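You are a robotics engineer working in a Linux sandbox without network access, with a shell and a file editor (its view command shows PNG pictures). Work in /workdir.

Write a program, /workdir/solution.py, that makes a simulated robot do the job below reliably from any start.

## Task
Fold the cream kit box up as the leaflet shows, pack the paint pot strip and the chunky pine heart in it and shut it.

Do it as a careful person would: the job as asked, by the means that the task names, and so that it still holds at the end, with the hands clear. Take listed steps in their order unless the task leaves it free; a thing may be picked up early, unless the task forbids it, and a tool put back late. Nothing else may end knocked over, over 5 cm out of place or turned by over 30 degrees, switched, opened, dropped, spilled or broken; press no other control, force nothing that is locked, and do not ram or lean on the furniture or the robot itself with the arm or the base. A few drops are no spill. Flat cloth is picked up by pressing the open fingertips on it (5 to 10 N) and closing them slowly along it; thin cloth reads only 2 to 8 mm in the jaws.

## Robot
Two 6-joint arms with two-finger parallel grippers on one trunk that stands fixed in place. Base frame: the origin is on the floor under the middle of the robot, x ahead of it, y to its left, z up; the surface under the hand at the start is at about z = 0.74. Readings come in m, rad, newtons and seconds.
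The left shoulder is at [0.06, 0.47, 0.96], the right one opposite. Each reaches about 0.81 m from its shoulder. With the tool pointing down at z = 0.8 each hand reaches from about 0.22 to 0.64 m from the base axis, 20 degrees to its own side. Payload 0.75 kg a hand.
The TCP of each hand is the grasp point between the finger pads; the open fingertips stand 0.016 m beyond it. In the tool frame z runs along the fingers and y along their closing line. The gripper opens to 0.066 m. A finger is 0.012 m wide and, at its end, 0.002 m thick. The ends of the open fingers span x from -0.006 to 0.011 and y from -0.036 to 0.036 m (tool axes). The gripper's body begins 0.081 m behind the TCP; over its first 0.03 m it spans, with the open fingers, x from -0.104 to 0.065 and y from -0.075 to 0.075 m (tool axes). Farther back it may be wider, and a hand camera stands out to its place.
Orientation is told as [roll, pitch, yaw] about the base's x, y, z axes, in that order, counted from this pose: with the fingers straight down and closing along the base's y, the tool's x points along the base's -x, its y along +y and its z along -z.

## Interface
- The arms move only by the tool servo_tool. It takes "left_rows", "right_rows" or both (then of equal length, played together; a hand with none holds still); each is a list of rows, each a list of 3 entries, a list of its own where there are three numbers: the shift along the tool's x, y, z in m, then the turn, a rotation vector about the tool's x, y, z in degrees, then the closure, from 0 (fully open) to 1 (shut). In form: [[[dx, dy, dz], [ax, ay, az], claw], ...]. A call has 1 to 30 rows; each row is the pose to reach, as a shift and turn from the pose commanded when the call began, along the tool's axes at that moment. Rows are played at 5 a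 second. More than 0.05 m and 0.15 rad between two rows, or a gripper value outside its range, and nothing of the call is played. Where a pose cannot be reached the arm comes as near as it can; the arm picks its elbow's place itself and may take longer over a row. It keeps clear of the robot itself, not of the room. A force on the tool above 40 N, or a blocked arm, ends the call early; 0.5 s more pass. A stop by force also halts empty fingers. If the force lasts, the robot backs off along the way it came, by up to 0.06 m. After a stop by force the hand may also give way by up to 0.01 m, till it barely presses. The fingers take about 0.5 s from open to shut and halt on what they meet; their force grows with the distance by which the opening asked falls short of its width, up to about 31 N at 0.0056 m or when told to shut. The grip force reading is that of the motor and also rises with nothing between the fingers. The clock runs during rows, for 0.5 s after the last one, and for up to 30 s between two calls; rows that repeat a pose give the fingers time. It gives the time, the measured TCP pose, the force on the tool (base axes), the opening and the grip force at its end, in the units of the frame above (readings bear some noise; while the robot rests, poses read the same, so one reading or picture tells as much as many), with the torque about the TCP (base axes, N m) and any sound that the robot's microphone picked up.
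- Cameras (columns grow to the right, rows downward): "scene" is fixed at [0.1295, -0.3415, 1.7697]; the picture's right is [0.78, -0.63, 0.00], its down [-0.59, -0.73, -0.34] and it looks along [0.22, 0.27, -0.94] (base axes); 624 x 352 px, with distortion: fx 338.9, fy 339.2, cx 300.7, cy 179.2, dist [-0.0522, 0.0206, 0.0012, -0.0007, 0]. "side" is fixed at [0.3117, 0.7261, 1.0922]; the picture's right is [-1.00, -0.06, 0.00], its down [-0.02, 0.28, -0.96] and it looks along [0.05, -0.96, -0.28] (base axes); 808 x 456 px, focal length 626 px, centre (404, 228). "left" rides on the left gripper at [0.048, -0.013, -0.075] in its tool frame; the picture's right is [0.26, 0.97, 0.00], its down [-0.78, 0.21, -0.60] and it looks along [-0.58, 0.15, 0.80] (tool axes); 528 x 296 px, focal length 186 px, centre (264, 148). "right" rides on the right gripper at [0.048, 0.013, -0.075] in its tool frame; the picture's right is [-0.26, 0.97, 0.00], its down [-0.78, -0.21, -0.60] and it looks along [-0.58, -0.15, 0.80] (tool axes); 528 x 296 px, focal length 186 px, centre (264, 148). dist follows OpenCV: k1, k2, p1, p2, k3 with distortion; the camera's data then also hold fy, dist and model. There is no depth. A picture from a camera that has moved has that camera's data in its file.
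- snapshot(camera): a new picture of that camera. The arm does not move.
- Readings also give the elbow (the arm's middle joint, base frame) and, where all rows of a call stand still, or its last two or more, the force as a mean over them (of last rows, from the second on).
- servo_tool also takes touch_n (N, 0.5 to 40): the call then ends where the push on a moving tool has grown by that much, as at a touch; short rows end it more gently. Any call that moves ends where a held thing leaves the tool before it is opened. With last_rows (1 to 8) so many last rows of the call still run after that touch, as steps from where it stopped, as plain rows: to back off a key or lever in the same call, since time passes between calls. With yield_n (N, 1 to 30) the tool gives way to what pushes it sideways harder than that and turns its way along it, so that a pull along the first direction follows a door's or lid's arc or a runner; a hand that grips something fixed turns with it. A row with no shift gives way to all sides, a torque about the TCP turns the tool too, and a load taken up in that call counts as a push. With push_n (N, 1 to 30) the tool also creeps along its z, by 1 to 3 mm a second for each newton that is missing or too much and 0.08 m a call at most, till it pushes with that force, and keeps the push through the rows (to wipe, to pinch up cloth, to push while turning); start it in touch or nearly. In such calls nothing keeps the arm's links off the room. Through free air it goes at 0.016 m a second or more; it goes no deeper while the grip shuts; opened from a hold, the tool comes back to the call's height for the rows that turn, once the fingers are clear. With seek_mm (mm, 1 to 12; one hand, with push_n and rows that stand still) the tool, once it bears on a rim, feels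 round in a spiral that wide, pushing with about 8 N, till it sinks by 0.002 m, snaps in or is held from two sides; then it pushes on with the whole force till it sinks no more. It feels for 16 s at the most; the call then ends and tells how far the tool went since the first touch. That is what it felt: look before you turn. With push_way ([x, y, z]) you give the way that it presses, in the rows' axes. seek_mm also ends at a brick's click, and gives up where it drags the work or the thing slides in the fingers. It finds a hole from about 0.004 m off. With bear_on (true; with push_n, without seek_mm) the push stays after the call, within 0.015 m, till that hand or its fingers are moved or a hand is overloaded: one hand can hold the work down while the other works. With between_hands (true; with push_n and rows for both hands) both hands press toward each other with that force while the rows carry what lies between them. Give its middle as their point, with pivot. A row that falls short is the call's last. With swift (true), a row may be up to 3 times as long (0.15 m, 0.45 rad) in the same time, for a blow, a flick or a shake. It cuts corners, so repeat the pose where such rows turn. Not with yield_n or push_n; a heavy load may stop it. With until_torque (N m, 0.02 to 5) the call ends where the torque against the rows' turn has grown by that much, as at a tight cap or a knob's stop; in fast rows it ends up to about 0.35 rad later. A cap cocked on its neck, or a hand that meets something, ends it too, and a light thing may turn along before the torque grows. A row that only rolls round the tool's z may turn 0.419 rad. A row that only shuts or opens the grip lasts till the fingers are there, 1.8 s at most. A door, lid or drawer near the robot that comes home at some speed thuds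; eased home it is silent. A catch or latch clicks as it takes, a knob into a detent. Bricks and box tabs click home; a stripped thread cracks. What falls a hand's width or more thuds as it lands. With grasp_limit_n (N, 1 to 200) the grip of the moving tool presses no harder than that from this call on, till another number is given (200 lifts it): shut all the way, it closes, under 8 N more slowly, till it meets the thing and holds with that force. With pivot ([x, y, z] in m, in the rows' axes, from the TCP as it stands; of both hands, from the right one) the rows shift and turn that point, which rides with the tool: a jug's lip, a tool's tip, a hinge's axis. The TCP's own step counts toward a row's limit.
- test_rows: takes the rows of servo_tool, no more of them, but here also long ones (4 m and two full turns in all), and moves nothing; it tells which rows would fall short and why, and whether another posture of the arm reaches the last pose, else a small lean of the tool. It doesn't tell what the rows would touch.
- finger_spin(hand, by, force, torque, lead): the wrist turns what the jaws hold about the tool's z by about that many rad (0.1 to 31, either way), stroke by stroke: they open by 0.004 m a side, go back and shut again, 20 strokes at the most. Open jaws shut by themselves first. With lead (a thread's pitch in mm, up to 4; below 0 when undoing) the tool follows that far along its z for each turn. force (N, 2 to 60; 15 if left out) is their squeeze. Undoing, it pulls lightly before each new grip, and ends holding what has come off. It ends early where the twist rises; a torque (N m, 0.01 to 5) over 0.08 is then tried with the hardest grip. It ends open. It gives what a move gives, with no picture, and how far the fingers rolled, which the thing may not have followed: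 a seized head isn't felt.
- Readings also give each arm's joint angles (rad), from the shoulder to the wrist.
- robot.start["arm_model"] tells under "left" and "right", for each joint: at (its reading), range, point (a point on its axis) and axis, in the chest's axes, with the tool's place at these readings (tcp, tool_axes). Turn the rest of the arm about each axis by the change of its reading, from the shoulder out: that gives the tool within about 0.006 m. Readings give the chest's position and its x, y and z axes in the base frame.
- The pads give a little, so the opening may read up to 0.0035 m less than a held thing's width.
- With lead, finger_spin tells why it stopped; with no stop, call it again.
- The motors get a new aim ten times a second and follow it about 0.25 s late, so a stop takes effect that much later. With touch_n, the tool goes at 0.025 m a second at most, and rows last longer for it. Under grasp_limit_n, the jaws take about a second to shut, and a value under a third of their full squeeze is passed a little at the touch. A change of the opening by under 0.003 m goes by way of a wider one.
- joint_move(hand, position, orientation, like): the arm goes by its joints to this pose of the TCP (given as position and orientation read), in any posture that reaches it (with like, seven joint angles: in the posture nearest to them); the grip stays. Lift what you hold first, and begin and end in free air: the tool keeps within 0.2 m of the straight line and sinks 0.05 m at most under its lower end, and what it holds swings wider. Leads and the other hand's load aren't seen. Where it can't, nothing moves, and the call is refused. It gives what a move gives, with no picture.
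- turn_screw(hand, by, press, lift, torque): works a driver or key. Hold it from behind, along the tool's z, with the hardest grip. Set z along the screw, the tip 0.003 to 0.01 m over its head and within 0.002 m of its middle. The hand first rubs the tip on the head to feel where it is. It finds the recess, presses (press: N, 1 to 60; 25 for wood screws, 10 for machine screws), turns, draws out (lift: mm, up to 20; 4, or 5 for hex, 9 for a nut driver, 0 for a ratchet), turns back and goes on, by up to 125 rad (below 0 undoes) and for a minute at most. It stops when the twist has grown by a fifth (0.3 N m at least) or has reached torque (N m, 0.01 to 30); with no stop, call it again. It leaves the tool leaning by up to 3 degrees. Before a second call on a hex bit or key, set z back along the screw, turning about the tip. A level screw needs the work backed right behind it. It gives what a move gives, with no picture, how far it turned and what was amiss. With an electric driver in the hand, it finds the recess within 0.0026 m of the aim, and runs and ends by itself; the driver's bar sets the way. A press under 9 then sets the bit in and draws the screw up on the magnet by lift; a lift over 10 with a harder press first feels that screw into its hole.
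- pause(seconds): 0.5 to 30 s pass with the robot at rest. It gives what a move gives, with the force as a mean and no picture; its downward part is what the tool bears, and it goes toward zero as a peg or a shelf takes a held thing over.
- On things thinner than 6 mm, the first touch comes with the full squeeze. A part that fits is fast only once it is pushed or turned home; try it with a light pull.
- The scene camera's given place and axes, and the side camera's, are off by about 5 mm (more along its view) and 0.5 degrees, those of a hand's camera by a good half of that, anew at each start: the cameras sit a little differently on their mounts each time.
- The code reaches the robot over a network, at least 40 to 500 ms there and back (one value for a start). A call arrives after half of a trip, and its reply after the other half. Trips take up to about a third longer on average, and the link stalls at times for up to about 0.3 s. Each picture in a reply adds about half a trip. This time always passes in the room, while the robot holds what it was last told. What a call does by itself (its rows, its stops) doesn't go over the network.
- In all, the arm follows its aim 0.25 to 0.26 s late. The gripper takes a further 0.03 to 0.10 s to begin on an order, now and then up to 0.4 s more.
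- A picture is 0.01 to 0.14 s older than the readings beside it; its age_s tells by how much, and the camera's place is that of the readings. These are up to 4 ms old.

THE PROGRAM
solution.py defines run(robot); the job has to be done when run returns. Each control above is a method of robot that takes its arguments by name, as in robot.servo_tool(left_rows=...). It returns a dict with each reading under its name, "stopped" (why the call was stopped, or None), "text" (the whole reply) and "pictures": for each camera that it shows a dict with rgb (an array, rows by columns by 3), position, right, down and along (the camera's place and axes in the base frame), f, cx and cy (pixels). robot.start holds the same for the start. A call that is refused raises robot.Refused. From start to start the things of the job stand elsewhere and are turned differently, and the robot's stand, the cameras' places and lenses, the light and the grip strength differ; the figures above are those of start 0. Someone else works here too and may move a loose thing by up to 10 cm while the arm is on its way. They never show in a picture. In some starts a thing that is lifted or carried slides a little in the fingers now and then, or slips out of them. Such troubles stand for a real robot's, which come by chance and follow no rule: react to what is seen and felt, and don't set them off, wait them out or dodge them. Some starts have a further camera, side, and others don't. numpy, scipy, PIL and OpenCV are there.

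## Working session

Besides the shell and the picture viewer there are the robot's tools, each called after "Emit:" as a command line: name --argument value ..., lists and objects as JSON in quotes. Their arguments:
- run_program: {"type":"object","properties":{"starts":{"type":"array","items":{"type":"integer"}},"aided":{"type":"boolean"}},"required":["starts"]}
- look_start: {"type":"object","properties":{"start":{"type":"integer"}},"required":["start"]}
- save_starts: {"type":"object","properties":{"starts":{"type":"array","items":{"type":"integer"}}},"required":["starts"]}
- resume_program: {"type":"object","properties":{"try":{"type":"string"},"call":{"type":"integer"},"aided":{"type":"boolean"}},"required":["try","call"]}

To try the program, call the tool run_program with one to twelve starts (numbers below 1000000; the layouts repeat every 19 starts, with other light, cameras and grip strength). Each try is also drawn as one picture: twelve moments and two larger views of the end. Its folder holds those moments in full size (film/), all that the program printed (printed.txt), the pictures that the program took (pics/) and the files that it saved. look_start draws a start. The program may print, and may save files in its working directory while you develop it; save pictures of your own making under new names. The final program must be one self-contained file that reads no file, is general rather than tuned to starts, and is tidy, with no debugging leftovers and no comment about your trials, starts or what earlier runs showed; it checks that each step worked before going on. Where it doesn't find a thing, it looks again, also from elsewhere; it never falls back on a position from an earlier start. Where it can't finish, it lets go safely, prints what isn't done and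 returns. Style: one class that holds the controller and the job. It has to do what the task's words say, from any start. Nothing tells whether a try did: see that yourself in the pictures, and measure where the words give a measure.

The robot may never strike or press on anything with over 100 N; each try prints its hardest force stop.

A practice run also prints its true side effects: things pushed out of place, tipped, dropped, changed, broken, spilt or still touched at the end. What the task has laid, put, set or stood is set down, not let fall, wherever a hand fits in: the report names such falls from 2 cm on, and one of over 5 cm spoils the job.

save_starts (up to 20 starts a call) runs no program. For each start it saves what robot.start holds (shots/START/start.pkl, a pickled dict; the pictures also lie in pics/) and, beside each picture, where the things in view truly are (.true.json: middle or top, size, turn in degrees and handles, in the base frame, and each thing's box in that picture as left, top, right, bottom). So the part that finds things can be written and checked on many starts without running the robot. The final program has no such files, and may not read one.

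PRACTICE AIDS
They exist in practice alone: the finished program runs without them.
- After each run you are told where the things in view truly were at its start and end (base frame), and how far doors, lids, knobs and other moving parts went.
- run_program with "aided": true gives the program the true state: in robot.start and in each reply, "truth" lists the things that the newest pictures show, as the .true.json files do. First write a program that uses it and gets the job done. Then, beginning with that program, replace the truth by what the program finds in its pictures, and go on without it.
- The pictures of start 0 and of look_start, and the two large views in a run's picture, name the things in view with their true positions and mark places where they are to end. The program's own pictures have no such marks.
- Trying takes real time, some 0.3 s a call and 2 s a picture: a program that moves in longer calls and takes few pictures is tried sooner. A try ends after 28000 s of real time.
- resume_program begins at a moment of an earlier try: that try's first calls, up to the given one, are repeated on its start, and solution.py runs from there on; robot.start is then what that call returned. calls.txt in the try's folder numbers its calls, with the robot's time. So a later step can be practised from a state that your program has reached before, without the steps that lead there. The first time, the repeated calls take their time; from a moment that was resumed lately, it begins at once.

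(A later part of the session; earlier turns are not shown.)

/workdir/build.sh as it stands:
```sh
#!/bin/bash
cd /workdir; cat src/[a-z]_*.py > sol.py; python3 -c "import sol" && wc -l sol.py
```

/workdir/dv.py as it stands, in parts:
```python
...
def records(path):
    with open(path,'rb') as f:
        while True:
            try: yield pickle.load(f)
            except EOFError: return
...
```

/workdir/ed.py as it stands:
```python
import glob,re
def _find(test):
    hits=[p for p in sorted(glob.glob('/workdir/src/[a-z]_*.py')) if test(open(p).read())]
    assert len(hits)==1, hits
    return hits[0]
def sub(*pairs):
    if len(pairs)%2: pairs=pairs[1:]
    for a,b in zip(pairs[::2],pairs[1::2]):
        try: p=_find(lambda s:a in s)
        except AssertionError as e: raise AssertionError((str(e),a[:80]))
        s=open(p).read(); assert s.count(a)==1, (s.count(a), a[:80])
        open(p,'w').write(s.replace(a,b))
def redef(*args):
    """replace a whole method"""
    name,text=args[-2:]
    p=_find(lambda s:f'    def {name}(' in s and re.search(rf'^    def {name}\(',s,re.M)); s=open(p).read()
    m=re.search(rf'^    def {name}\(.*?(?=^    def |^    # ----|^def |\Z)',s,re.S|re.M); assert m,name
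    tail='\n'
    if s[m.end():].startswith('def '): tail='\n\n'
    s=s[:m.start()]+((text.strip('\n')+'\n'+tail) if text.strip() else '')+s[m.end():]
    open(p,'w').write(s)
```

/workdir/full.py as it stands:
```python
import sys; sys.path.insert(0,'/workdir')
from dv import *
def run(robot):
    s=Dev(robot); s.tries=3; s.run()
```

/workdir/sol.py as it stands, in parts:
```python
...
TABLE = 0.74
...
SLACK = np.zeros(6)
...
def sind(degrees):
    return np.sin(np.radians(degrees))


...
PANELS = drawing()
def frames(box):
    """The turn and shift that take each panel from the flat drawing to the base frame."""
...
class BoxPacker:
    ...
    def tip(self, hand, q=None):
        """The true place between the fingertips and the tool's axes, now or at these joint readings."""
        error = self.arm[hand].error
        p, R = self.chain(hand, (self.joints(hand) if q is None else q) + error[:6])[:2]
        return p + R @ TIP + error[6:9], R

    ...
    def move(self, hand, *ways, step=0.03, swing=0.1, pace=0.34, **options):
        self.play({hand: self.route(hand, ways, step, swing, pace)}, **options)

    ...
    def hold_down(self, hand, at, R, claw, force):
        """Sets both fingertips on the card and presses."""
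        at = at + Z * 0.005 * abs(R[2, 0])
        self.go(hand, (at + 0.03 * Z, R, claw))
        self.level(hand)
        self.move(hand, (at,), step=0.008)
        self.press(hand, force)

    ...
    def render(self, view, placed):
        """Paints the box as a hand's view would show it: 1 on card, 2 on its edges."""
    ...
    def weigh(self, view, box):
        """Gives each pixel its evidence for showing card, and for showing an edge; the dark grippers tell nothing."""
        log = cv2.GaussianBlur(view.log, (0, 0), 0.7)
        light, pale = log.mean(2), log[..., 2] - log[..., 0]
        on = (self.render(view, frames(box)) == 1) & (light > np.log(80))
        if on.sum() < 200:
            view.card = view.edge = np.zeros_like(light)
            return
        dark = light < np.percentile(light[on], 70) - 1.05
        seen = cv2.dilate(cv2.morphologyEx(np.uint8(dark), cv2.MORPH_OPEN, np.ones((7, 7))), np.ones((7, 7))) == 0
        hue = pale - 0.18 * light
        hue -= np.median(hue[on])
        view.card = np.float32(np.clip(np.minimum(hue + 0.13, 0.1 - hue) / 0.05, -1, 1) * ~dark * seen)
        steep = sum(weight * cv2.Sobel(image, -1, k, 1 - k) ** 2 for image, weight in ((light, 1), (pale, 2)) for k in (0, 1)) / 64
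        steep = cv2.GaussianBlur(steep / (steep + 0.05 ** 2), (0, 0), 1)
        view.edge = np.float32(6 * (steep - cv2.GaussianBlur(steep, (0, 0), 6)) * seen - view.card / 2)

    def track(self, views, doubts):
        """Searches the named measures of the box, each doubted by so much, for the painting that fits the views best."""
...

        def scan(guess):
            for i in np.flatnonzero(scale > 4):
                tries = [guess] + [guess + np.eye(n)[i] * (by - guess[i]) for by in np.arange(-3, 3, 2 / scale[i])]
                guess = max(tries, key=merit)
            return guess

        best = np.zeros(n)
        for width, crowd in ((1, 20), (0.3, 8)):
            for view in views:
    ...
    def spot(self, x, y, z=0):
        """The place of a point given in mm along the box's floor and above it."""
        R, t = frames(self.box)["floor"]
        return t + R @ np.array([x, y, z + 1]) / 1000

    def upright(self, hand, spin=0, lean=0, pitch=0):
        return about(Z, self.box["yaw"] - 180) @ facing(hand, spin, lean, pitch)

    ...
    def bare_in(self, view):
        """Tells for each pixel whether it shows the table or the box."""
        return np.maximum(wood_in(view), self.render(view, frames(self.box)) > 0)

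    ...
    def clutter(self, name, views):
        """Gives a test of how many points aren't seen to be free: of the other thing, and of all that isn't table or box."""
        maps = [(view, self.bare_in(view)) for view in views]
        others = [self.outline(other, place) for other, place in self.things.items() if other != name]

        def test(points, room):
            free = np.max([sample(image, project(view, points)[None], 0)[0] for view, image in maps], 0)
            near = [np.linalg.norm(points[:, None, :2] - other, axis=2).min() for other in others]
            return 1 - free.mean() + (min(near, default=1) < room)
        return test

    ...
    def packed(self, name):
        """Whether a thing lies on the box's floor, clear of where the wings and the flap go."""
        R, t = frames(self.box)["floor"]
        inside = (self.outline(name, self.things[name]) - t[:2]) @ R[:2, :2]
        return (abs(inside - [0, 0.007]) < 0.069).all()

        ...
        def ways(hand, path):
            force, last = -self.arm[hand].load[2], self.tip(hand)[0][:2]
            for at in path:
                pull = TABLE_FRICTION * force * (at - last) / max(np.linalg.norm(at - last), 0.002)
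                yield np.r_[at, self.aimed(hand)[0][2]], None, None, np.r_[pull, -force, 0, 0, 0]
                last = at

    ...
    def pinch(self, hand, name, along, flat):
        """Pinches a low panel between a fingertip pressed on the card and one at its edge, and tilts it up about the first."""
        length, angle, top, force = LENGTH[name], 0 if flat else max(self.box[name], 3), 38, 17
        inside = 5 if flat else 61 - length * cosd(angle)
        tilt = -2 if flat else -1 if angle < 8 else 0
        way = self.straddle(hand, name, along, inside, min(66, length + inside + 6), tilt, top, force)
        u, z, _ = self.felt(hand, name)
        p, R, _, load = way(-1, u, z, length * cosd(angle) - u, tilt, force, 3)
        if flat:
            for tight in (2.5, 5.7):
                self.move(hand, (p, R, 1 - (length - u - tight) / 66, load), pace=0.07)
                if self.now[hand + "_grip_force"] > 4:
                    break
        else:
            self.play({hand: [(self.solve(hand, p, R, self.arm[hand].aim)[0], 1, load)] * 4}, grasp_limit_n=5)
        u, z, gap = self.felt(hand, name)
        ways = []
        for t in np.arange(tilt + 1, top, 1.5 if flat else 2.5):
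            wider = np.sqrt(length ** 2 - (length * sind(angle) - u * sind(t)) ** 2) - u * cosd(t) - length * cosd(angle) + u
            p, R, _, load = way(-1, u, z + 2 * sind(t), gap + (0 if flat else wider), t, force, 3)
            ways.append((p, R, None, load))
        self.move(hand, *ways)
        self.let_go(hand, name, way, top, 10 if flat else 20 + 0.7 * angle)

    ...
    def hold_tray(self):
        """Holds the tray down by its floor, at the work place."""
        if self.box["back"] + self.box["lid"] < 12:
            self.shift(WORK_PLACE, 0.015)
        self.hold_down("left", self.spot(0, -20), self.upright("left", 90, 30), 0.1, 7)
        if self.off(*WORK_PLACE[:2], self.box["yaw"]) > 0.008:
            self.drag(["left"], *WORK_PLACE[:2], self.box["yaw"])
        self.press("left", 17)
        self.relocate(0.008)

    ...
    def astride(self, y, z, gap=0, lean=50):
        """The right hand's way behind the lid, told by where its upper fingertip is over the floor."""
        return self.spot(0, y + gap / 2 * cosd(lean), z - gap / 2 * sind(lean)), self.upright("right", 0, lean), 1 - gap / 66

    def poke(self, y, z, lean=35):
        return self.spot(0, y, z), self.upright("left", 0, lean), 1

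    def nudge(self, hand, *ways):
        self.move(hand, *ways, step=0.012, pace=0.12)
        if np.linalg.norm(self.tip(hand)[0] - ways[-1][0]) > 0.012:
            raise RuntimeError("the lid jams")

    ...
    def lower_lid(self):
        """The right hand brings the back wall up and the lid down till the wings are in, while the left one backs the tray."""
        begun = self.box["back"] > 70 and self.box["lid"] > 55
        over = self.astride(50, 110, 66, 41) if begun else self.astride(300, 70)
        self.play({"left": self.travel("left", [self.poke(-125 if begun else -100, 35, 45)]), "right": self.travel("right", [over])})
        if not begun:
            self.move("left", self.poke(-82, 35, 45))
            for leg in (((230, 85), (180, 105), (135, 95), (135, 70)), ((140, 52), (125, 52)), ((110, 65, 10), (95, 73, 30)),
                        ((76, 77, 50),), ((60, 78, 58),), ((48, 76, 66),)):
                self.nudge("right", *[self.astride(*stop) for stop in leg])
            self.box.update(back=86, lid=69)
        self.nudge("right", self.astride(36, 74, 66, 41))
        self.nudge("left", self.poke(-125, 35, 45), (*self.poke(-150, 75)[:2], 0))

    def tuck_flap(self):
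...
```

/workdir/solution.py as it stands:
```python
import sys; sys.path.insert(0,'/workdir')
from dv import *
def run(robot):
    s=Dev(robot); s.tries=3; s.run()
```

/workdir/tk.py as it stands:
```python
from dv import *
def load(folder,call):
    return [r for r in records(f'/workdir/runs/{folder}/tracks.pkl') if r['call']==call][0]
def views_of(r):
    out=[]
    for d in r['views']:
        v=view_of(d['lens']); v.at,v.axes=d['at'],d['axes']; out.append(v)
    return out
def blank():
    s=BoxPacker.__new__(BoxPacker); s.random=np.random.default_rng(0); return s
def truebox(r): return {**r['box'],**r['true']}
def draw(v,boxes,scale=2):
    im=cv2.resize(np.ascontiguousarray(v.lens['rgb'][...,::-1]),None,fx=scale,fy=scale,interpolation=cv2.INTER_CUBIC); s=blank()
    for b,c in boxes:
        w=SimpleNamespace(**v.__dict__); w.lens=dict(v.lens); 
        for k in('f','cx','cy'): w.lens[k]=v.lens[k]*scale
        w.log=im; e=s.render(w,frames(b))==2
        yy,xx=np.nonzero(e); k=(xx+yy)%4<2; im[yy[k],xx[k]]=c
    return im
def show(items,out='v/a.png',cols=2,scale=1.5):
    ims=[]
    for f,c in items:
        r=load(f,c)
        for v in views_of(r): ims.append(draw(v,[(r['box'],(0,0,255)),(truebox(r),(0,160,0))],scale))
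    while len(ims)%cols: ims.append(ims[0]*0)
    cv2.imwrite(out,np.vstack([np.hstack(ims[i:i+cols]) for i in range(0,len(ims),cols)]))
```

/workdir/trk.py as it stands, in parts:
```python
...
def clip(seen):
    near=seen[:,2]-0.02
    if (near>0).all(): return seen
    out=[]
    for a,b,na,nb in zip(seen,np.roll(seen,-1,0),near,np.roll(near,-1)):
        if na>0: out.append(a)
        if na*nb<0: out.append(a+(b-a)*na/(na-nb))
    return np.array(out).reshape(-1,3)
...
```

```bash
cd /workdir && cat > hs.py <<'E'
from tk import *
s=blank()
for f in sorted(glob.glob('runs/093_*'))[:10]:
    out={}
    for r in records(f+'/tracks.pkl'):
        for k,v in enumerate(views_of(r)):
            log=cv2.GaussianBlur(v.log,(0,0),0.7); light=log.mean(2); hue=log[...,2]-log[...,0]-0.18*light
            im=s.render(v,frames(truebox(r))); lit=light>np.log(80)
            on=(im==1)&lit
            if on.sum()<200: continue
            cam='l' if np.cross(v.axes[:,0],v.axes[:,1])@v.axes[:,2]>5 else ''
            out.setdefault('all',[]).append((np.median(hue[on]),np.median(hue[on])-np.percentile(hue[lit],10),r['where'].split('>')[-2][:6],r['call']))
    a=out['all']; print(f[5:],np.round(np.percentile([x[0] for x in a],[0,5,25,50,75,95,100]),2),np.round(np.percentile([x[1] for x in a],[0,5,25,50,75,95,100]),2),[(x[2],x[3],round(x[1],2)) for x in a if x[1]<0.12][:4])
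E
python3 hs.py
```

```text
093_start39 [-1.15 -1.14 -1.13 -1.12 -1.11 -1.11 -1.09] [0.21 0.22 0.24 0.25 0.26 0.27 0.27] []
093_start41 [-1.13 -1.12 -1.11 -1.04 -1.03 -1.02 -1.02] [0.21 0.22 0.23 0.25 0.27 0.28 0.28] []
093_start42 [-1.17 -1.16 -1.13 -1.11 -1.1  -1.09 -1.08] [0.22 0.23 0.24 0.26 0.27 0.28 0.28] []
093_start44 [-1.15 -1.13 -1.12 -1.09 -1.09 -1.08 -1.06] [0.2  0.22 0.24 0.24 0.25 0.26 0.27] []
093_start48 [-1.08 -1.06 -1.05 -1.04 -1.03 -1.02 -1.02] [0.2  0.21 0.24 0.25 0.25 0.27 0.27] []
093_start50 [-1.16 -1.13 -1.12 -1.11 -1.07 -1.04 -1.03] [0.22 0.22 0.23 0.24 0.26 0.27 0.27] []
093_start53 [-1.06 -1.05 -1.04 -1.03 -1.03 -1.02 -1.01] [0.2  0.21 0.22 0.23 0.24 0.27 0.27] []
093_start54 [-1.25 -1.17 -1.08 -1.07 -1.06 -1.05 -1.04] [0.03 0.14 0.21 0.22 0.23 0.25 0.27] [('survey', 622, np.float32(0.09)), ('survey', 625, np.float32(0.04)), ('survey', 625, np.float32(0.09)), ('survey', 650, np.float32(0.03))]
093_start55 [-1.19 -1.17 -1.15 -1.11 -1.1  -1.08 -1.07] [0.21 0.22 0.24 0.24 0.25 0.27 0.27] []
093_start56 [-1.21 -1.2  -1.19 -1.19 -1.12 -1.1  -1.09] [0.21 0.22 0.23 0.24 0.25 0.28 0.29] []
```

```bash
cd /workdir && cp sol.py old/sol_093.py && python3 - <<'E'
from ed import *
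sub('''        on = (self.render(view, frames(box)) == 1) & (light > np.log(80))
        if on.sum() < 200:
            view.card = view.edge = np.zeros_like(light)
            return
''','''        lit = light >= min(np.log(80), np.median(light))
        on = (self.render(view, frames(box)) == 1) & lit
        on = on if on.sum() > 200 else lit
''','''        hue -= np.median(hue[on])
''','''        hue -= np.clip(np.median(hue[on]), *np.percentile(hue[lit], 10) + np.array([0.21, 0.28]))
''')
E
./build.sh; cat > rb.py <<'E'
from tk import *
from multiprocessing import Pool
import sys
def job(a):
    f,call,seed=a
    r=load(f,call); vs=views_of(r); s=blank(); rng=np.random.default_rng(seed); t=truebox(r)
    keys=['back','lid','flap']
    s.box=dict(t); s.box['x']+=rng.uniform(-.02,.02); s.box['y']+=rng.uniform(-.025,.025); s.box['yaw']+=rng.uniform(-4,4)
    for k in keys: s.box[k]+=rng.uniform(-35,35)
    p=dict(s.box)
    s.track(vs,{'x':.02,'y':.02,'yaw':4,**{k:20 for k in keys}}); s.track(vs,{'x':.005,'y':.005,'yaw':1,**{k:6 for k in keys}})
    return f,call,[round(t[k]) for k in keys],[round(p[k]-t[k]) for k in keys],[round((s.box[k]-t[k])*(1000 if k in 'xy' else 1)) for k in ['x','y','yaw']+keys]
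if __name__=='__main__':
    jobs=[]
    for f in sorted(glob.glob('runs/093_*'))[:9]:
        if '54' in f: continue
        for r in records(f+'/tracks.pkl'):
            if 'survey' in r['where']: jobs.append((f[5:],r['call'],len(jobs)))
    with Pool(8) as P:
        for x in P.map(job,jobs): print(*x,'BAD' if max(map(abs,x[-1][:5]))>8 else '')
E
nproc; OMP_NUM_THREADS=1 python3 rb.py
```

```text
1549 sol.py
2
093_start39 506 [0, 0, 0] [-34, 22, 29] [1, 1, 0, -1, 2, -2] 
093_start39 599 [13, 37, 60] [31, -13, -5] [1, 0, 0, 0, -1, 2] 
093_start39 624 [88, 94, 86] [-29, 7, 16] [1, 0, -1, 0, 0, 25] 
093_start41 482 [0, 0, 0] [6, -28, -5] [0, 1, 0, 3, -3, 0] 
093_start41 597 [13, 38, 58] [-29, 8, -9] [0, 0, 0, -1, -1, 2] 
093_start41 622 [88, 93, 86] [-15, -31, -8] [0, 0, 0, 0, -1, -23] 
093_start42 458 [0, 0, 0] [-9, 34, 9] [1, 1, 0, -5, 9, -5] BAD
093_start42 573 [13, 37, 58] [-19, -14, 26] [0, 1, 0, 2, -3, 3] 
093_start42 598 [88, 93, 87] [20, 26, -8] [0, 0, 1, 0, 0, -43] 
093_start44 448 [0, 0, 0] [19, 15, 29] [0, 1, 0, 2, -2, 0] 
093_start44 451 [0, 0, 0] [-25, 1, -25] [0, 1, 0, -9, 15, -11] BAD
093_start44 552 [0, 0, 0] [-33, -25, 30] [0, 1, 0, 8, -11, 8] BAD
093_start44 647 [13, 36, 57] [-22, -11, -19] [0, 1, 0, 0, -2, 2] 
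093_start44 672 [88, 94, 86] [-17, -30, 31] [0, -1, 0, 41, -36, 35] BAD
093_start48 442 [0, 0, 0] [25, 10, 3] [0, 1, 0, 2, -2, -1] 
093_start48 570 [11, 36, 59] [-32, 5, -25] [0, 0, 0, 0, 0, 3] 
093_start48 595 [88, 94, 86] [-11, 9, -33] [-1, 0, -1, 0, 0, -43] 
093_start50 295 [0, 0, 0] [-9, -20, -8] [0, 1, 0, 4, -4, 2] 
093_start50 298 [0, 0, 0] [-29, 33, 4] [0, 1, 0, -3, 6, -4] 
093_start50 499 [0, 0, 0] [-31, -13, 15] [1, 1, 0, 1, -1, 0] 
093_start50 613 [14, 39, 57] [2, -6, -30] [0, 0, 0, 9, -12, -11] BAD
093_start50 638 [88, 94, 86] [-29, 9, 34] [0, 0, 0, 0, 0, 23] 
093_start53 463 [0, 0, 0] [11, -3, 34] [-1, 1, 0, 5, -7, 4] 
093_start53 555 [12, 37, 57] [-27, 11, 25] [0, 0, 0, 1, -2, 3] 
093_start53 558 [12, 37, 57] [0, 4, 5] [0, 0, 0, 8, -10, 5] BAD
093_start53 589 [12, 37, 57] [-9, -35, -21] [-1, 0, 0, 22, -26, 7] BAD
093_start53 614 [88, 93, 87] [15, 22, 3] [0, -1, -1, 2, -2, -40] 
093_start55 454 [0, 0, 0] [-12, 30, 20] [0, 1, 0, -11, 17, -7] BAD
093_start55 548 [12, 37, 58] [-33, -31, -12] [0, 1, 0, 0, -1, 4] 
093_start55 573 [88, 93, 87] [-16, -26, -34] [0, 0, 0, 0, -1, -24] 
```

```bash
cd /workdir && python3 - <<'E'
from ed import *
sub('''        def scan(guess):
            for i in np.flatnonzero(scale > 4):
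                tries = [guess] + [guess + np.eye(n)[i] * (by - guess[i]) for by in np.arange(-3, 3, 2 / scale[i])]
                guess = max(tries, key=merit)
            return guess
''','''        def scan(guess):
            """Swings each panel through its range: alone, and with the next panel turning back by as much."""
            for i in np.flatnonzero(scale > 4):
                borne = np.array([key in PANELS and PANELS[key].parent == keys[i] for key in keys]) * scale[i] / scale
                for way in [np.eye(n)[i], np.eye(n)[i] - borne][:1 + borne.any()]:
                    guess = max([guess] + [guess + way * (by - guess[i]) for by in np.arange(-3, 3, 2 / scale[i])], key=merit)
            return guess
''')
E
./build.sh; sed -i 's/Pool(8)/Pool(2)/' rb.py; time OMP_NUM_THREADS=1 python3 rb.py | grep -c BAD;  OMP_NUM_THREADS=1 python3 rb.py | grep BAD
```

```text
1551 sol.py
6
093_start39 506 [0, 0, 0] [-34, 22, 29] [0, 1, 0, -6, 10, -4] BAD
093_start41 482 [0, 0, 0] [6, -28, -5] [0, 1, 0, 7, -9, 6] BAD
093_start53 558 [12, 37, 57] [0, 4, 5] [0, 1, 0, 7, -9, 5] BAD
093_start53 589 [12, 37, 57] [-9, -35, -21] [-1, 0, -1, 20, -22, 6] BAD
093_start53 614 [88, 93, 87] [15, 22, 3] [0, -5, 0, 46, -25, -8] BAD
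093_start55 454 [0, 0, 0] [-12, 30, 20] [0, 1, 0, -8, 12, -6] BAD
real	0m58.019s
user	1m34.135s
sys	0m0.301s
```

```bash
cd /workdir && python3 - <<'E'
from ed import *
sub('''            p, R, _, load = way(-1, u, z + 2 * sind(t), gap + (0 if flat else wider), t, force, 3)
            ways.append((p, R, None, load))
        self.move(hand, *ways)
''','''            p, R, _, load = way(-1, u, z + 2 * sind(t), gap + (0 if flat else wider), t, force, 3)
            ways.append((p, R, None, load))
        self.move(hand, *ways, (p, R, None, load / 2))
''',
'''self.hold_down("left", self.spot(0, -20), self.upright("left", 90, 30), 0.1, 7)''','''self.hold_down("left", self.spot(0, -8), self.upright("left", 90, 30), 0.1, 7)''',
'''        return (abs(inside - [0, 0.007]) < 0.069).all()''','''        return (abs(inside - [0, 0.005]) < [0.069, 0.074]).all()''',
'''    def nudge(self, hand, *ways):
        self.move(hand, *ways, step=0.012, pace=0.12)
        if np.linalg.norm(self.tip(hand)[0] - ways[-1][0]) > 0.012:
''','''    def nudge(self, hand, *ways, within=0.012):
        self.move(hand, *ways, step=0.012, pace=0.12)
        if np.linalg.norm(self.tip(hand)[0] - ways[-1][0]) > within:
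''',
'''            self.move("left", self.poke(-82, 35, 45))
            for leg in (((230, 85), (180, 105), (135, 95), (135, 70)), ((140, 52), (125, 52)), ((110, 65, 10), (95, 73, 30)),
                        ((76, 77, 50),), ((60, 78, 58),), ((48, 76, 66),)):
                self.nudge("right", *[self.astride(*stop) for stop in leg])
            self.box.update(back=86, lid=69)
        self.nudge("right", self.astride(36, 74, 66, 41))
        self.nudge("left", self.poke(-125, 35, 45), (*self.poke(-150, 75)[:2], 0))
''','''            backward = np.r_[frames(self.box)["floor"][0][:, 1], 0, 0, 0]
            self.move("left", self.poke(-82, 35, 45))
            self.nudge("right", *[self.astride(*stop) for stop in ((230, 85), (180, 105), (135, 95), (135, 70), (140, 52), (125, 52))])
            self.box.update(back=40, lid=45)
            self.move("left", (None, None, None, 2 * backward))
            for *stop, force in ((110, 65, 10, 1), (95, 73, 30, 2), (76, 77, 50, 5), (60, 78, 58, 4), (48, 76, 66, 1)):
                self.nudge("right", (*self.astride(*stop), -force * backward), within=0.025)
            self.box.update(back=86, lid=69)
        self.nudge("right", (*self.astride(36, 74, 66, 41), SLACK))
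        self.nudge("left", (*self.poke(-125, 35, 45), SLACK), (*self.poke(-150, 75)[:2], 0))
''')
E
./build.sh; grep -n "Rf=-\|Rb=-" runs/093_start48/moves.txt | head -8 | cut -c1-220; grep "see" runs/093_start48/log.txt | sed -n 5,40p | cut -c1-200
```

```text
1554 sol.py
194:265 sweep:1154 r [53.6 54.7  8.4] lag [ 4.8 -0.3  0.8] F [ 7.  5. 23.] op 22.0 6.6 | Rs=143 Ls=87 Rf=-8 Lf=-8 Rb=-8 Lb=-8 box=377,-29,179
195:267 sweep:1157 r [63.5 55.4  8.1] lag [ 0.1  0.4 -0.1] F [-4. -4.  3.] op 48.6 0.1 | Rs=86 Ls=87 Rf=-10 Lf=-8 Rb=-10 Lb=-8 box=380,-30,179
196:268 let_go:1114 r [71.3 56.5 15.7] lag [ 2.5  1.5 -3. ] F [-3. -5. -2.] op 58.2 0.1 | Rs=86 Ls=87 Rf=-10 Lf=-8 Rb=-10 Lb=-8 box=380,-30,179
197:269 let_go:1115 r [116.6  57.  100.5] lag [ 0.4  2.  -1.5] F [-2. -5. -2.] op 66.1 0.2 | Rs=86 Ls=87 Rf=-10 Lf=-8 Rb=-10 Lb=-8 box=380,-30,179
198:271 let_go:1117 r [ 17.2  57.  131.4] lag [ 1.   2.  -0.6] F [ 5.  4. -0.] op 66.1 0.0 | Rs=86 Ls=87 Rf=-10 Lf=-8 Rb=-10 Lb=-8 box=380,-30,179
199:273 straddle:1102 r [64.4 57.1 72.7] lag [ 2.4  2.1 -0.4] F [-0. -1.  2.] op 66.1 0.0 | Rs=86 Ls=87 Rf=-10 Lf=-8 Rb=-10 Lb=-8 box=380,-30,179
200:275 straddle:1107 r [58.4 55.5  3.8] lag [-0.6  0.5  0.6] F [-0.  1. 26.] op 65.4 0.2 | Rs=86 Ls=87 Rf=-10 Lf=-8 Rb=-10 Lb=-8 box=380,-29,179
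201:276 sweep:1154 r [41.6 53.7  9.2] lag [ 5.6 -1.3  1.1] F [ 7.  3. 22.] op 25.9 6.8 | Rs=151 Ls=87 Rf=-29 Lf=-8 Rb=-29 Lb=-8 box=385,-29,179
[135 278] see let_go:1120 327,-25,180 off [9 0 0] Ls=11/7 
[137 281] see straddle 327,-25,180 off [9 0 0] Ls=11/7 
[145 298] see let_go:1120 325,-25,180 off [10  0  0] Ls=22/21 
[147 301] see straddle 326,-25,180 off [11  0  0] Ls=23/21 
[155 317] see let_go:1120 322,-25,180 off [9 1 0] Ls=29/30 
[157 320] see straddle 322,-26,180 off [9 0 0] Ls=29/30 
[165 338] see let_go:1120 312,-25,181 off [ 8 -1  0] Ls=61/64 
[167 341] see straddle 312,-23,181 off [8 1 0] Ls=62/64 
[176 362] see let_go:1120 308,-24,181 off [9 1 0] Ls=83/83 Lf=-0/0 Lb=0/1 
[178 366] see straddle 307,-23,181 off [8 2 0] Ls=82/83 
[187 387] see let_go:1120 304,-26,182 off [13  1  0] Ls=93/88 Lf=-7/-8 Lb=-4/-8 
[203 419] see relocate:1060 377,-35,178 off [10 -4  0] Ls=93/87 
[212 434] see relocate:1060 385,-29,178 off [ 9 -4  0] Ls=93/87 
[214 439] see straddle 386,-26,178 off [10 -1  0] Rs=0/1 Ls=93/87 
[222 457] see let_go:1120 386,-25,178 off [10 -1  0] Rs=13/14 Ls=93/87 
[224 460] see straddle 386,-24,178 off [10  0  0] Rs=13/14 Ls=93/87 
[232 477] see let_go:1120 389,-24,178 off [11  0  0] Rs=22/25 Ls=93/87 
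[234 480] see straddle 388,-23,178 off [10  1  0] Rs=21/25 Ls=93/87 
[242 497] see let_go:1120 401,-25,178 off [11  0  0] Rs=39/42 Ls=93/87 
[244 500] see straddle 401,-25,178 off [11  0  0] Rs=38/42 Ls=93/87 
[252 521] see let_go:1120 417,-30,178 off [13 -3  0] Rs=60/66 Ls=93/87 
[261 537] see relocate:1060 384,-34,180 off [10 -4  0] Ls=93/87 
[263 542] see straddle 387,-32,180 off [13 -2  0] Rs=61/65 Ls=93/87 
[272 564] see let_go:1120 392,-32,180 off [12 -2  1] Rs=84/86 Ls=93/87 Rf=-12/-10 Rb=-14/-10 
[274 567] see straddle 392,-33,180 off [12 -3  1] Rs=82/86 Ls=93/87 
[283 588] see let_go:1120 403,-30,179 off [10 -2  0] Rs=92/92 Ls=93/87 Rf=-31/-30 Rb=-33/-30 
[294 608] see relocate:1060 353,-18,181 off [ 9 -4  0] Ls=93/86 
[300 623] see fold_ear 355,-19,181 off [11 -5  0] Ls=87/86 Lb=-5/-8 
[308 646] see fold_ear 352,-19,181 off [ 8 -4  0] Ls=88/88 Lb=93/92 
[310 651] see fold_ear 352,-18,181 off [ 8 -3  0] Rs=92/92 Rb=-29/-30 
[318 674] see fold_ear 351,-21,181 off [ 8 -4  0] Rs=90/88 Rb=93/90 
[325 694] see fold_ear 352,-18,181 off [ 9 -1  0] Ls=87/88 Lf=-6/-8 
[333 716] see fold_ear 351,-18,181 off [ 9 -1 -1] Ls=88/88 Lf=86/86 
[335 722] see fold_ear 349,-17,181 off [ 7  0 -1] Rs=87/88 Rf=-31/-30 
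[343 744] see fold_ear 348,-15,181 off [ 8 -1  0] Rs=89/87 Rf=88/88 
[352 757] see straddle 351,-16,181 off [10 -3  0] inner=1/-0 
```

```bash
cd /workdir && python3 - <<'E'
from ed import *
sub('''        """Gives a test of how many points aren't seen to be free: of the other thing, and of all that isn't table or box."""
        maps = [(view, self.bare_in(view)) for view in views]
''','''        """Gives a test of how many points aren't seen to be free: of the other thing, the tray's walls, and all that isn't table or box."""
        maps, (R, t) = [(view, self.bare_in(view)) for view in views], frames(self.box)["floor"]
''','''            near = [np.linalg.norm(points[:, None, :2] - other, axis=2).min() for other in others]
''','''            if self.box["front"] > 10:
                free *= (abs(abs((points - t) @ R[:, :2]).max(1) - 0.08) > 0.02) | (points[:, 2] > TABLE + 0.06)
            near = [np.linalg.norm(points[:, None, :2] - other, axis=2).min() for other in others]
''')
E
./build.sh; sed -i 's/s.tries=3/s.tries=6/' full.py; cp full.py solution.py; python3 -c "import sol"
```

```text
1556 sol.py
```

Emit:
run_program --starts '[100,101,102,103,104,105,106,107,108,109,110,111]' --aided true

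```text
start 100: the program ran to its end; ended at 1218 s after 679 calls; force stops 2, the hardest at 44 N; side effects: none; picture: runs/094_start100/film.png
truly, at the start (base frame, m): cream kit box middle [0.429, -0.069, 0.741], turned 171.0 degrees; paint pot strip middle [0.433, 0.204, 0.752], turned -4.0 degrees; cream kit box inside top [0.428, -0.07, 0.742], turned 171.0 degrees; chunky pine heart middle [0.299, 0.145, 0.75], turned -172.0 degrees; cream kit box right side middle [0.327, -0.053, 0.741], turned to -0.0 degrees (shut 90.0, open 0.0); cream kit box right back ear middle [0.311, -0.158, 0.741], turned to 0.0 degrees (shut 90.0, open 0.0); cream kit box back wall middle [0.412, -0.175, 0.741], turned to -0.0 degrees (shut 90.0, open 0.0); cream kit box right front ear middle [0.344, 0.053, 0.741], turned to -0.0 degrees (shut 90.0, open 0.0); cream kit box front wall middle [0.445, 0.037, 0.741], turned to -0.0 degrees (shut 90.0, open 0.0); cream kit box right lid wing middle [0.304, -0.265, 0.741], turned to 0.0 degrees (shut 90.0, open 0.0); cream kit box lid middle [0.396, -0.276, 0.741], turned to 0.0 degrees (shut 90.0, open 0.0); cream kit box inner wall middle [0.454, 0.094, 0.741], turned to -0.0 degrees (shut 90.0, open 0.0); cream kit box left side middle [0.53, -0.085, 0.741], turned to -0.0 degrees (shut 90.0, open 0.0); cream kit box wall top middle [0.45, 0.066, 0.741], turned to -0.0 degrees (shut 90.0, open 0.0); cream kit box left back ear middle [0.513, -0.19, 0.741], turned to 0.0 degrees (shut 90.0, open 0.0); cream kit box left front ear middle [0.546, 0.021, 0.741], turned to -0.0 degrees (shut 90.0, open 0.0)
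truly, at the end (base frame, m): cream kit box middle [0.348, -0.019, 0.741], turned 177.0 degrees; paint pot strip middle [0.343, -0.046, 0.754], turned 177.0 degrees; cream kit box inside top [0.348, -0.021, 0.742], turned 177.0 degrees; chunky pine heart middle [0.341, 0.0, 0.752], turned -139.0 degrees; cream kit box back wall middle [0.344, -0.101, 0.768], turned to 87.7 degrees (shut 90.0, open 0.0); cream kit box right back ear middle [0.296, -0.095, 0.768], turned to 89.5 degrees (shut 90.0, open 0.0); cream kit box left back ear middle [0.392, -0.1, 0.768], turned to 89.5 degrees (shut 90.0, open 0.0); cream kit box wall top middle [0.352, 0.059, 0.794], turned to 92.9 degrees (shut 90.0, open 0.0); cream kit box right front ear middle [0.305, 0.061, 0.768], turned to 89.6 degrees (shut 90.0, open 0.0); cream kit box front wall middle [0.353, 0.061, 0.768], turned to 89.5 degrees (shut 90.0, open 0.0); cream kit box inner wall middle [0.352, 0.055, 0.768], turned to 86.3 degrees (shut 90.0, open 0.0); cream kit box lid flap middle [0.352, 0.051, 0.767], turned to 85.7 degrees (shut 90.0, open 0.0); cream kit box left front ear middle [0.4, 0.056, 0.768], turned to 89.6 degrees (shut 90.0, open 0.0); cream kit box lid middle [0.348, -0.026, 0.791], turned to 94.1 degrees (shut 90.0, open 0.0); blue sock middle [0.649, 0.39, 0.744], its own corners (two of the hem, then the upper outer ends) [[0.508, 0.427, 0.745], [0.641, 0.324, 0.745], [0.801, 0.397, 0.746], [0.774, 0.447, 0.747]], the middle of its top edge [0.621, 0.395, 0.741], 100% lying open; cream kit box right lid wing middle [0.276, -0.019, 0.771], turned to 89.1 degrees (shut 90.0, open 0.0)
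truly, parts that move: cream kit box right side turns from 90 (shut) to 0 (open) degrees: -0 at the start, -0 to 150.2 on the way, 89.6 at the end; cream kit box right back ear turns from 90 (shut) to 0 (open) degrees: 0 at the start, -36.4 to 161.9 on the way, 89.5 at the end; cream kit box back wall turns from 90 (shut) to 0 (open) degrees: -0 at the start, -6.5 to 89.5 on the way, 87.7 at the end; cream kit box right front ear turns from 90 (shut) to 0 (open) degrees: -0 at the start, -36.5 to 163 on the way, 89.6 at the end; cream kit box front wall turns from 90 (shut) to 0 (open) degrees: -0 at the start, -1.1 to 90.5 on the way, 89.5 at the end; cream kit box right lid wing turns from 90 (shut) to 0 (open) degrees: 0 at the start, -0.1 to 155.6 on the way, 89.1 at the end; cream kit box lid turns from 90 (shut) to 0 (open) degrees: 0 at the start, -1 to 104.6 on the way, 94.1 at the end; cream kit box inner wall turns from 90 (shut) to 0 (open) degrees: -0 at the start, -0.1 to 132.3 on the way, 86.3 at the end

start 101: the program ran to its end; ended at 1185 s after 616 calls; force stops 0; side effects: none; picture: runs/094_start101/film.png
truly, at the start (base frame, m): cream kit box middle [0.414, -0.297, 0.741], turned 161.0 degrees; paint pot strip middle [0.465, 0.059, 0.752], turned -176.0 degrees; cream kit box inside top [0.414, -0.298, 0.742], turned 161.0 degrees; chunky pine heart middle [0.332, 0.068, 0.75], turned 47.0 degrees; cream kit box right side middle [0.317, -0.264, 0.741], turned to -0.0 degrees (shut 90.0, open 0.0); cream kit box back wall middle [0.38, -0.398, 0.741], turned to -0.0 degrees (shut 90.0, open 0.0); cream kit box right back ear middle [0.283, -0.365, 0.741], turned to 0.0 degrees (shut 90.0, open 0.0); cream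 kit box left side middle [0.511, -0.329, 0.741], turned to -0.0 degrees (shut 90.0, open 0.0); cream kit box front wall middle [0.448, -0.195, 0.741], turned to -0.0 degrees (shut 90.0, open 0.0); cream kit box right front ear middle [0.351, -0.163, 0.741], turned to -0.0 degrees (shut 90.0, open 0.0); cream kit box left back ear middle [0.477, -0.43, 0.741], turned to 0.0 degrees (shut 90.0, open 0.0); cream kit box wall top middle [0.457, -0.167, 0.741], turned to -0.0 degrees (shut 90.0, open 0.0); cream kit box lid middle [0.347, -0.495, 0.741], turned to 0.0 degrees (shut 90.0, open 0.0); cream kit box left front ear middle [0.545, -0.228, 0.741], turned to -0.0 degrees (shut 90.0, open 0.0); cream kit box right lid wing middle [0.258, -0.469, 0.741], turned to 0.0 degrees (shut 90.0, open 0.0); cream kit box inner wall middle [0.466, -0.14, 0.741], turned to -0.0 degrees (shut 90.0, open 0.0)
truly, at the end (base frame, m): cream kit box middle [0.348, -0.024, 0.741], turned 178.0 degrees; paint pot strip middle [0.34, -0.051, 0.754], turned -2.0 degrees; cream kit box inside top [0.348, -0.025, 0.742], turned 178.0 degrees; chunky pine heart middle [0.338, -0.002, 0.752], turned -136.0 degrees; cream kit box back wall middle [0.345, -0.105, 0.768], turned to 87.8 degrees (shut 90.0, open 0.0); cream kit box right back ear middle [0.298, -0.1, 0.767], turned to 89.5 degrees (shut 90.0, open 0.0); cream kit box left back ear middle [0.392, -0.103, 0.768], turned to 89.5 degrees (shut 90.0, open 0.0); cream kit box wall top middle [0.35, 0.054, 0.794], turned to 92.3 degrees (shut 90.0, open 0.0); blue sock middle [0.599, 0.29, 0.744], its own corners (two of the hem, then the upper outer ends) [[0.458, 0.327, 0.745], [0.591, 0.224, 0.745], [0.751, 0.297, 0.746],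 [0.724, 0.347, 0.747]], the middle of its top edge [0.571, 0.295, 0.741], 100% lying open; cream kit box right front ear middle [0.304, 0.056, 0.767], turned to 89.6 degrees (shut 90.0, open 0.0); cream kit box front wall middle [0.35, 0.057, 0.768], turned to 89.5 degrees (shut 90.0, open 0.0); cream kit box inner wall middle [0.35, 0.051, 0.768], turned to 86.9 degrees (shut 90.0, open 0.0); cream kit box lid flap middle [0.35, 0.047, 0.767], turned to 85.8 degrees (shut 90.0, open 0.0); cream kit box left front ear middle [0.397, 0.052, 0.768], turned to 89.6 degrees (shut 90.0, open 0.0); cream kit box lid middle [0.347, -0.03, 0.791], turned to 94.0 degrees (shut 90.0, open 0.0); blue sock middle [0.599, 0.195, 0.744], its own corners (two of the hem, then the upper outer ends) [[0.458, 0.232, 0.745], [0.591, 0.129, 0.745], [0.751, 0.202, 0.746], [0.724, 0.252, 0.747]], the middle of its top edge [0.571, 0.2, 0.741], 100% lying open
truly, parts that move: cream kit box right side turns from 90 (shut) to 0 (open) degrees: -0 at the start, -0 to 152.7 on the way, 91 at the end; cream kit box back wall turns from 90 (shut) to 0 (open) degrees: -0 at the start, -5.3 to 89.9 on the way, 87.8 at the end; cream kit box right back ear turns from 90 (shut) to 0 (open) degrees: 0 at the start, -46.7 to 162 on the way, 89.5 at the end; cream kit box left side turns from 90 (shut) to 0 (open) degrees: -0 at the start, -0 to 149.2 on the way, 89.7 at the end; cream kit box front wall turns from 90 (shut) to 0 (open) degrees: -0 at the start, -1.6 to 90.6 on the way, 89.5 at the end; cream kit box right front ear turns from 90 (shut) to 0 (open) degrees: -0 at the start, -46.7 to 162.5 on the way, 89.6 at the end; cream kit box left back ear turns from 90 (shut) to 0 (open) degrees: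 0 at the start, -25.5 to 161.4 on the way, 89.5 at the end; cream kit box wall top turns from 90 (shut) to 0 (open) degrees: -0 at the start, -0.5 to 95.7 on the way, 92.3 at the end

start 102: the program ran to its end; ended at 1412 s after 676 calls; force stops 1, the hardest at 45 N; side effects: none; picture: runs/094_start102/film.png
truly, at the start (base frame, m): cream kit box middle [0.417, -0.063, 0.741], turned -165.0 degrees; paint pot strip middle [0.696, 0.164, 0.752], turned -79.0 degrees; cream kit box inside top [0.417, -0.064, 0.742], turned -165.0 degrees; chunky pine heart middle [0.308, 0.175, 0.75], turned -155.0 degrees; cream kit box inner wall middle [0.373, 0.096, 0.741], turned to -0.0 degrees (shut 90.0, open 0.0); cream kit box wall top middle [0.381, 0.068, 0.741], turned to -0.0 degrees (shut 90.0, open 0.0); cream kit box front wall middle [0.389, 0.04, 0.741], turned to -0.0 degrees (shut 90.0, open 0.0); cream kit box right side middle [0.318, -0.09, 0.741], turned to -0.0 degrees (shut 90.0, open 0.0); cream kit box left front ear middle [0.487, 0.067, 0.741], turned to -0.0 degrees (shut 90.0, open 0.0); cream kit box right back ear middle [0.346, -0.193, 0.741], turned to 0.0 degrees (shut 90.0, open 0.0); cream kit box right front ear middle [0.29, 0.013, 0.741], turned to -0.0 degrees (shut 90.0, open 0.0); cream kit box back wall middle [0.445, -0.166, 0.741], turned to -0.0 degrees (shut 90.0, open 0.0); cream kit box right lid wing middle [0.383, -0.293, 0.741], turned to 0.0 degrees (shut 90.0, open 0.0); cream kit box left side middle [0.516, -0.036, 0.741], turned to -0.0 degrees (shut 90.0, open 0.0); blue sock middle [0.649, 0.295, 0.744], its own corners (two of the hem, then the upper outer ends) [[0.508, 0.333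, 0.745], [0.641, 0.23, 0.745], [0.801, 0.302, 0.746], [0.774, 0.353, 0.747]], the middle of its top edge [0.621, 0.3, 0.741], 100% lying open; cream kit box lid middle [0.472, -0.265, 0.741], turned to 0.0 degrees (shut 90.0, open 0.0)
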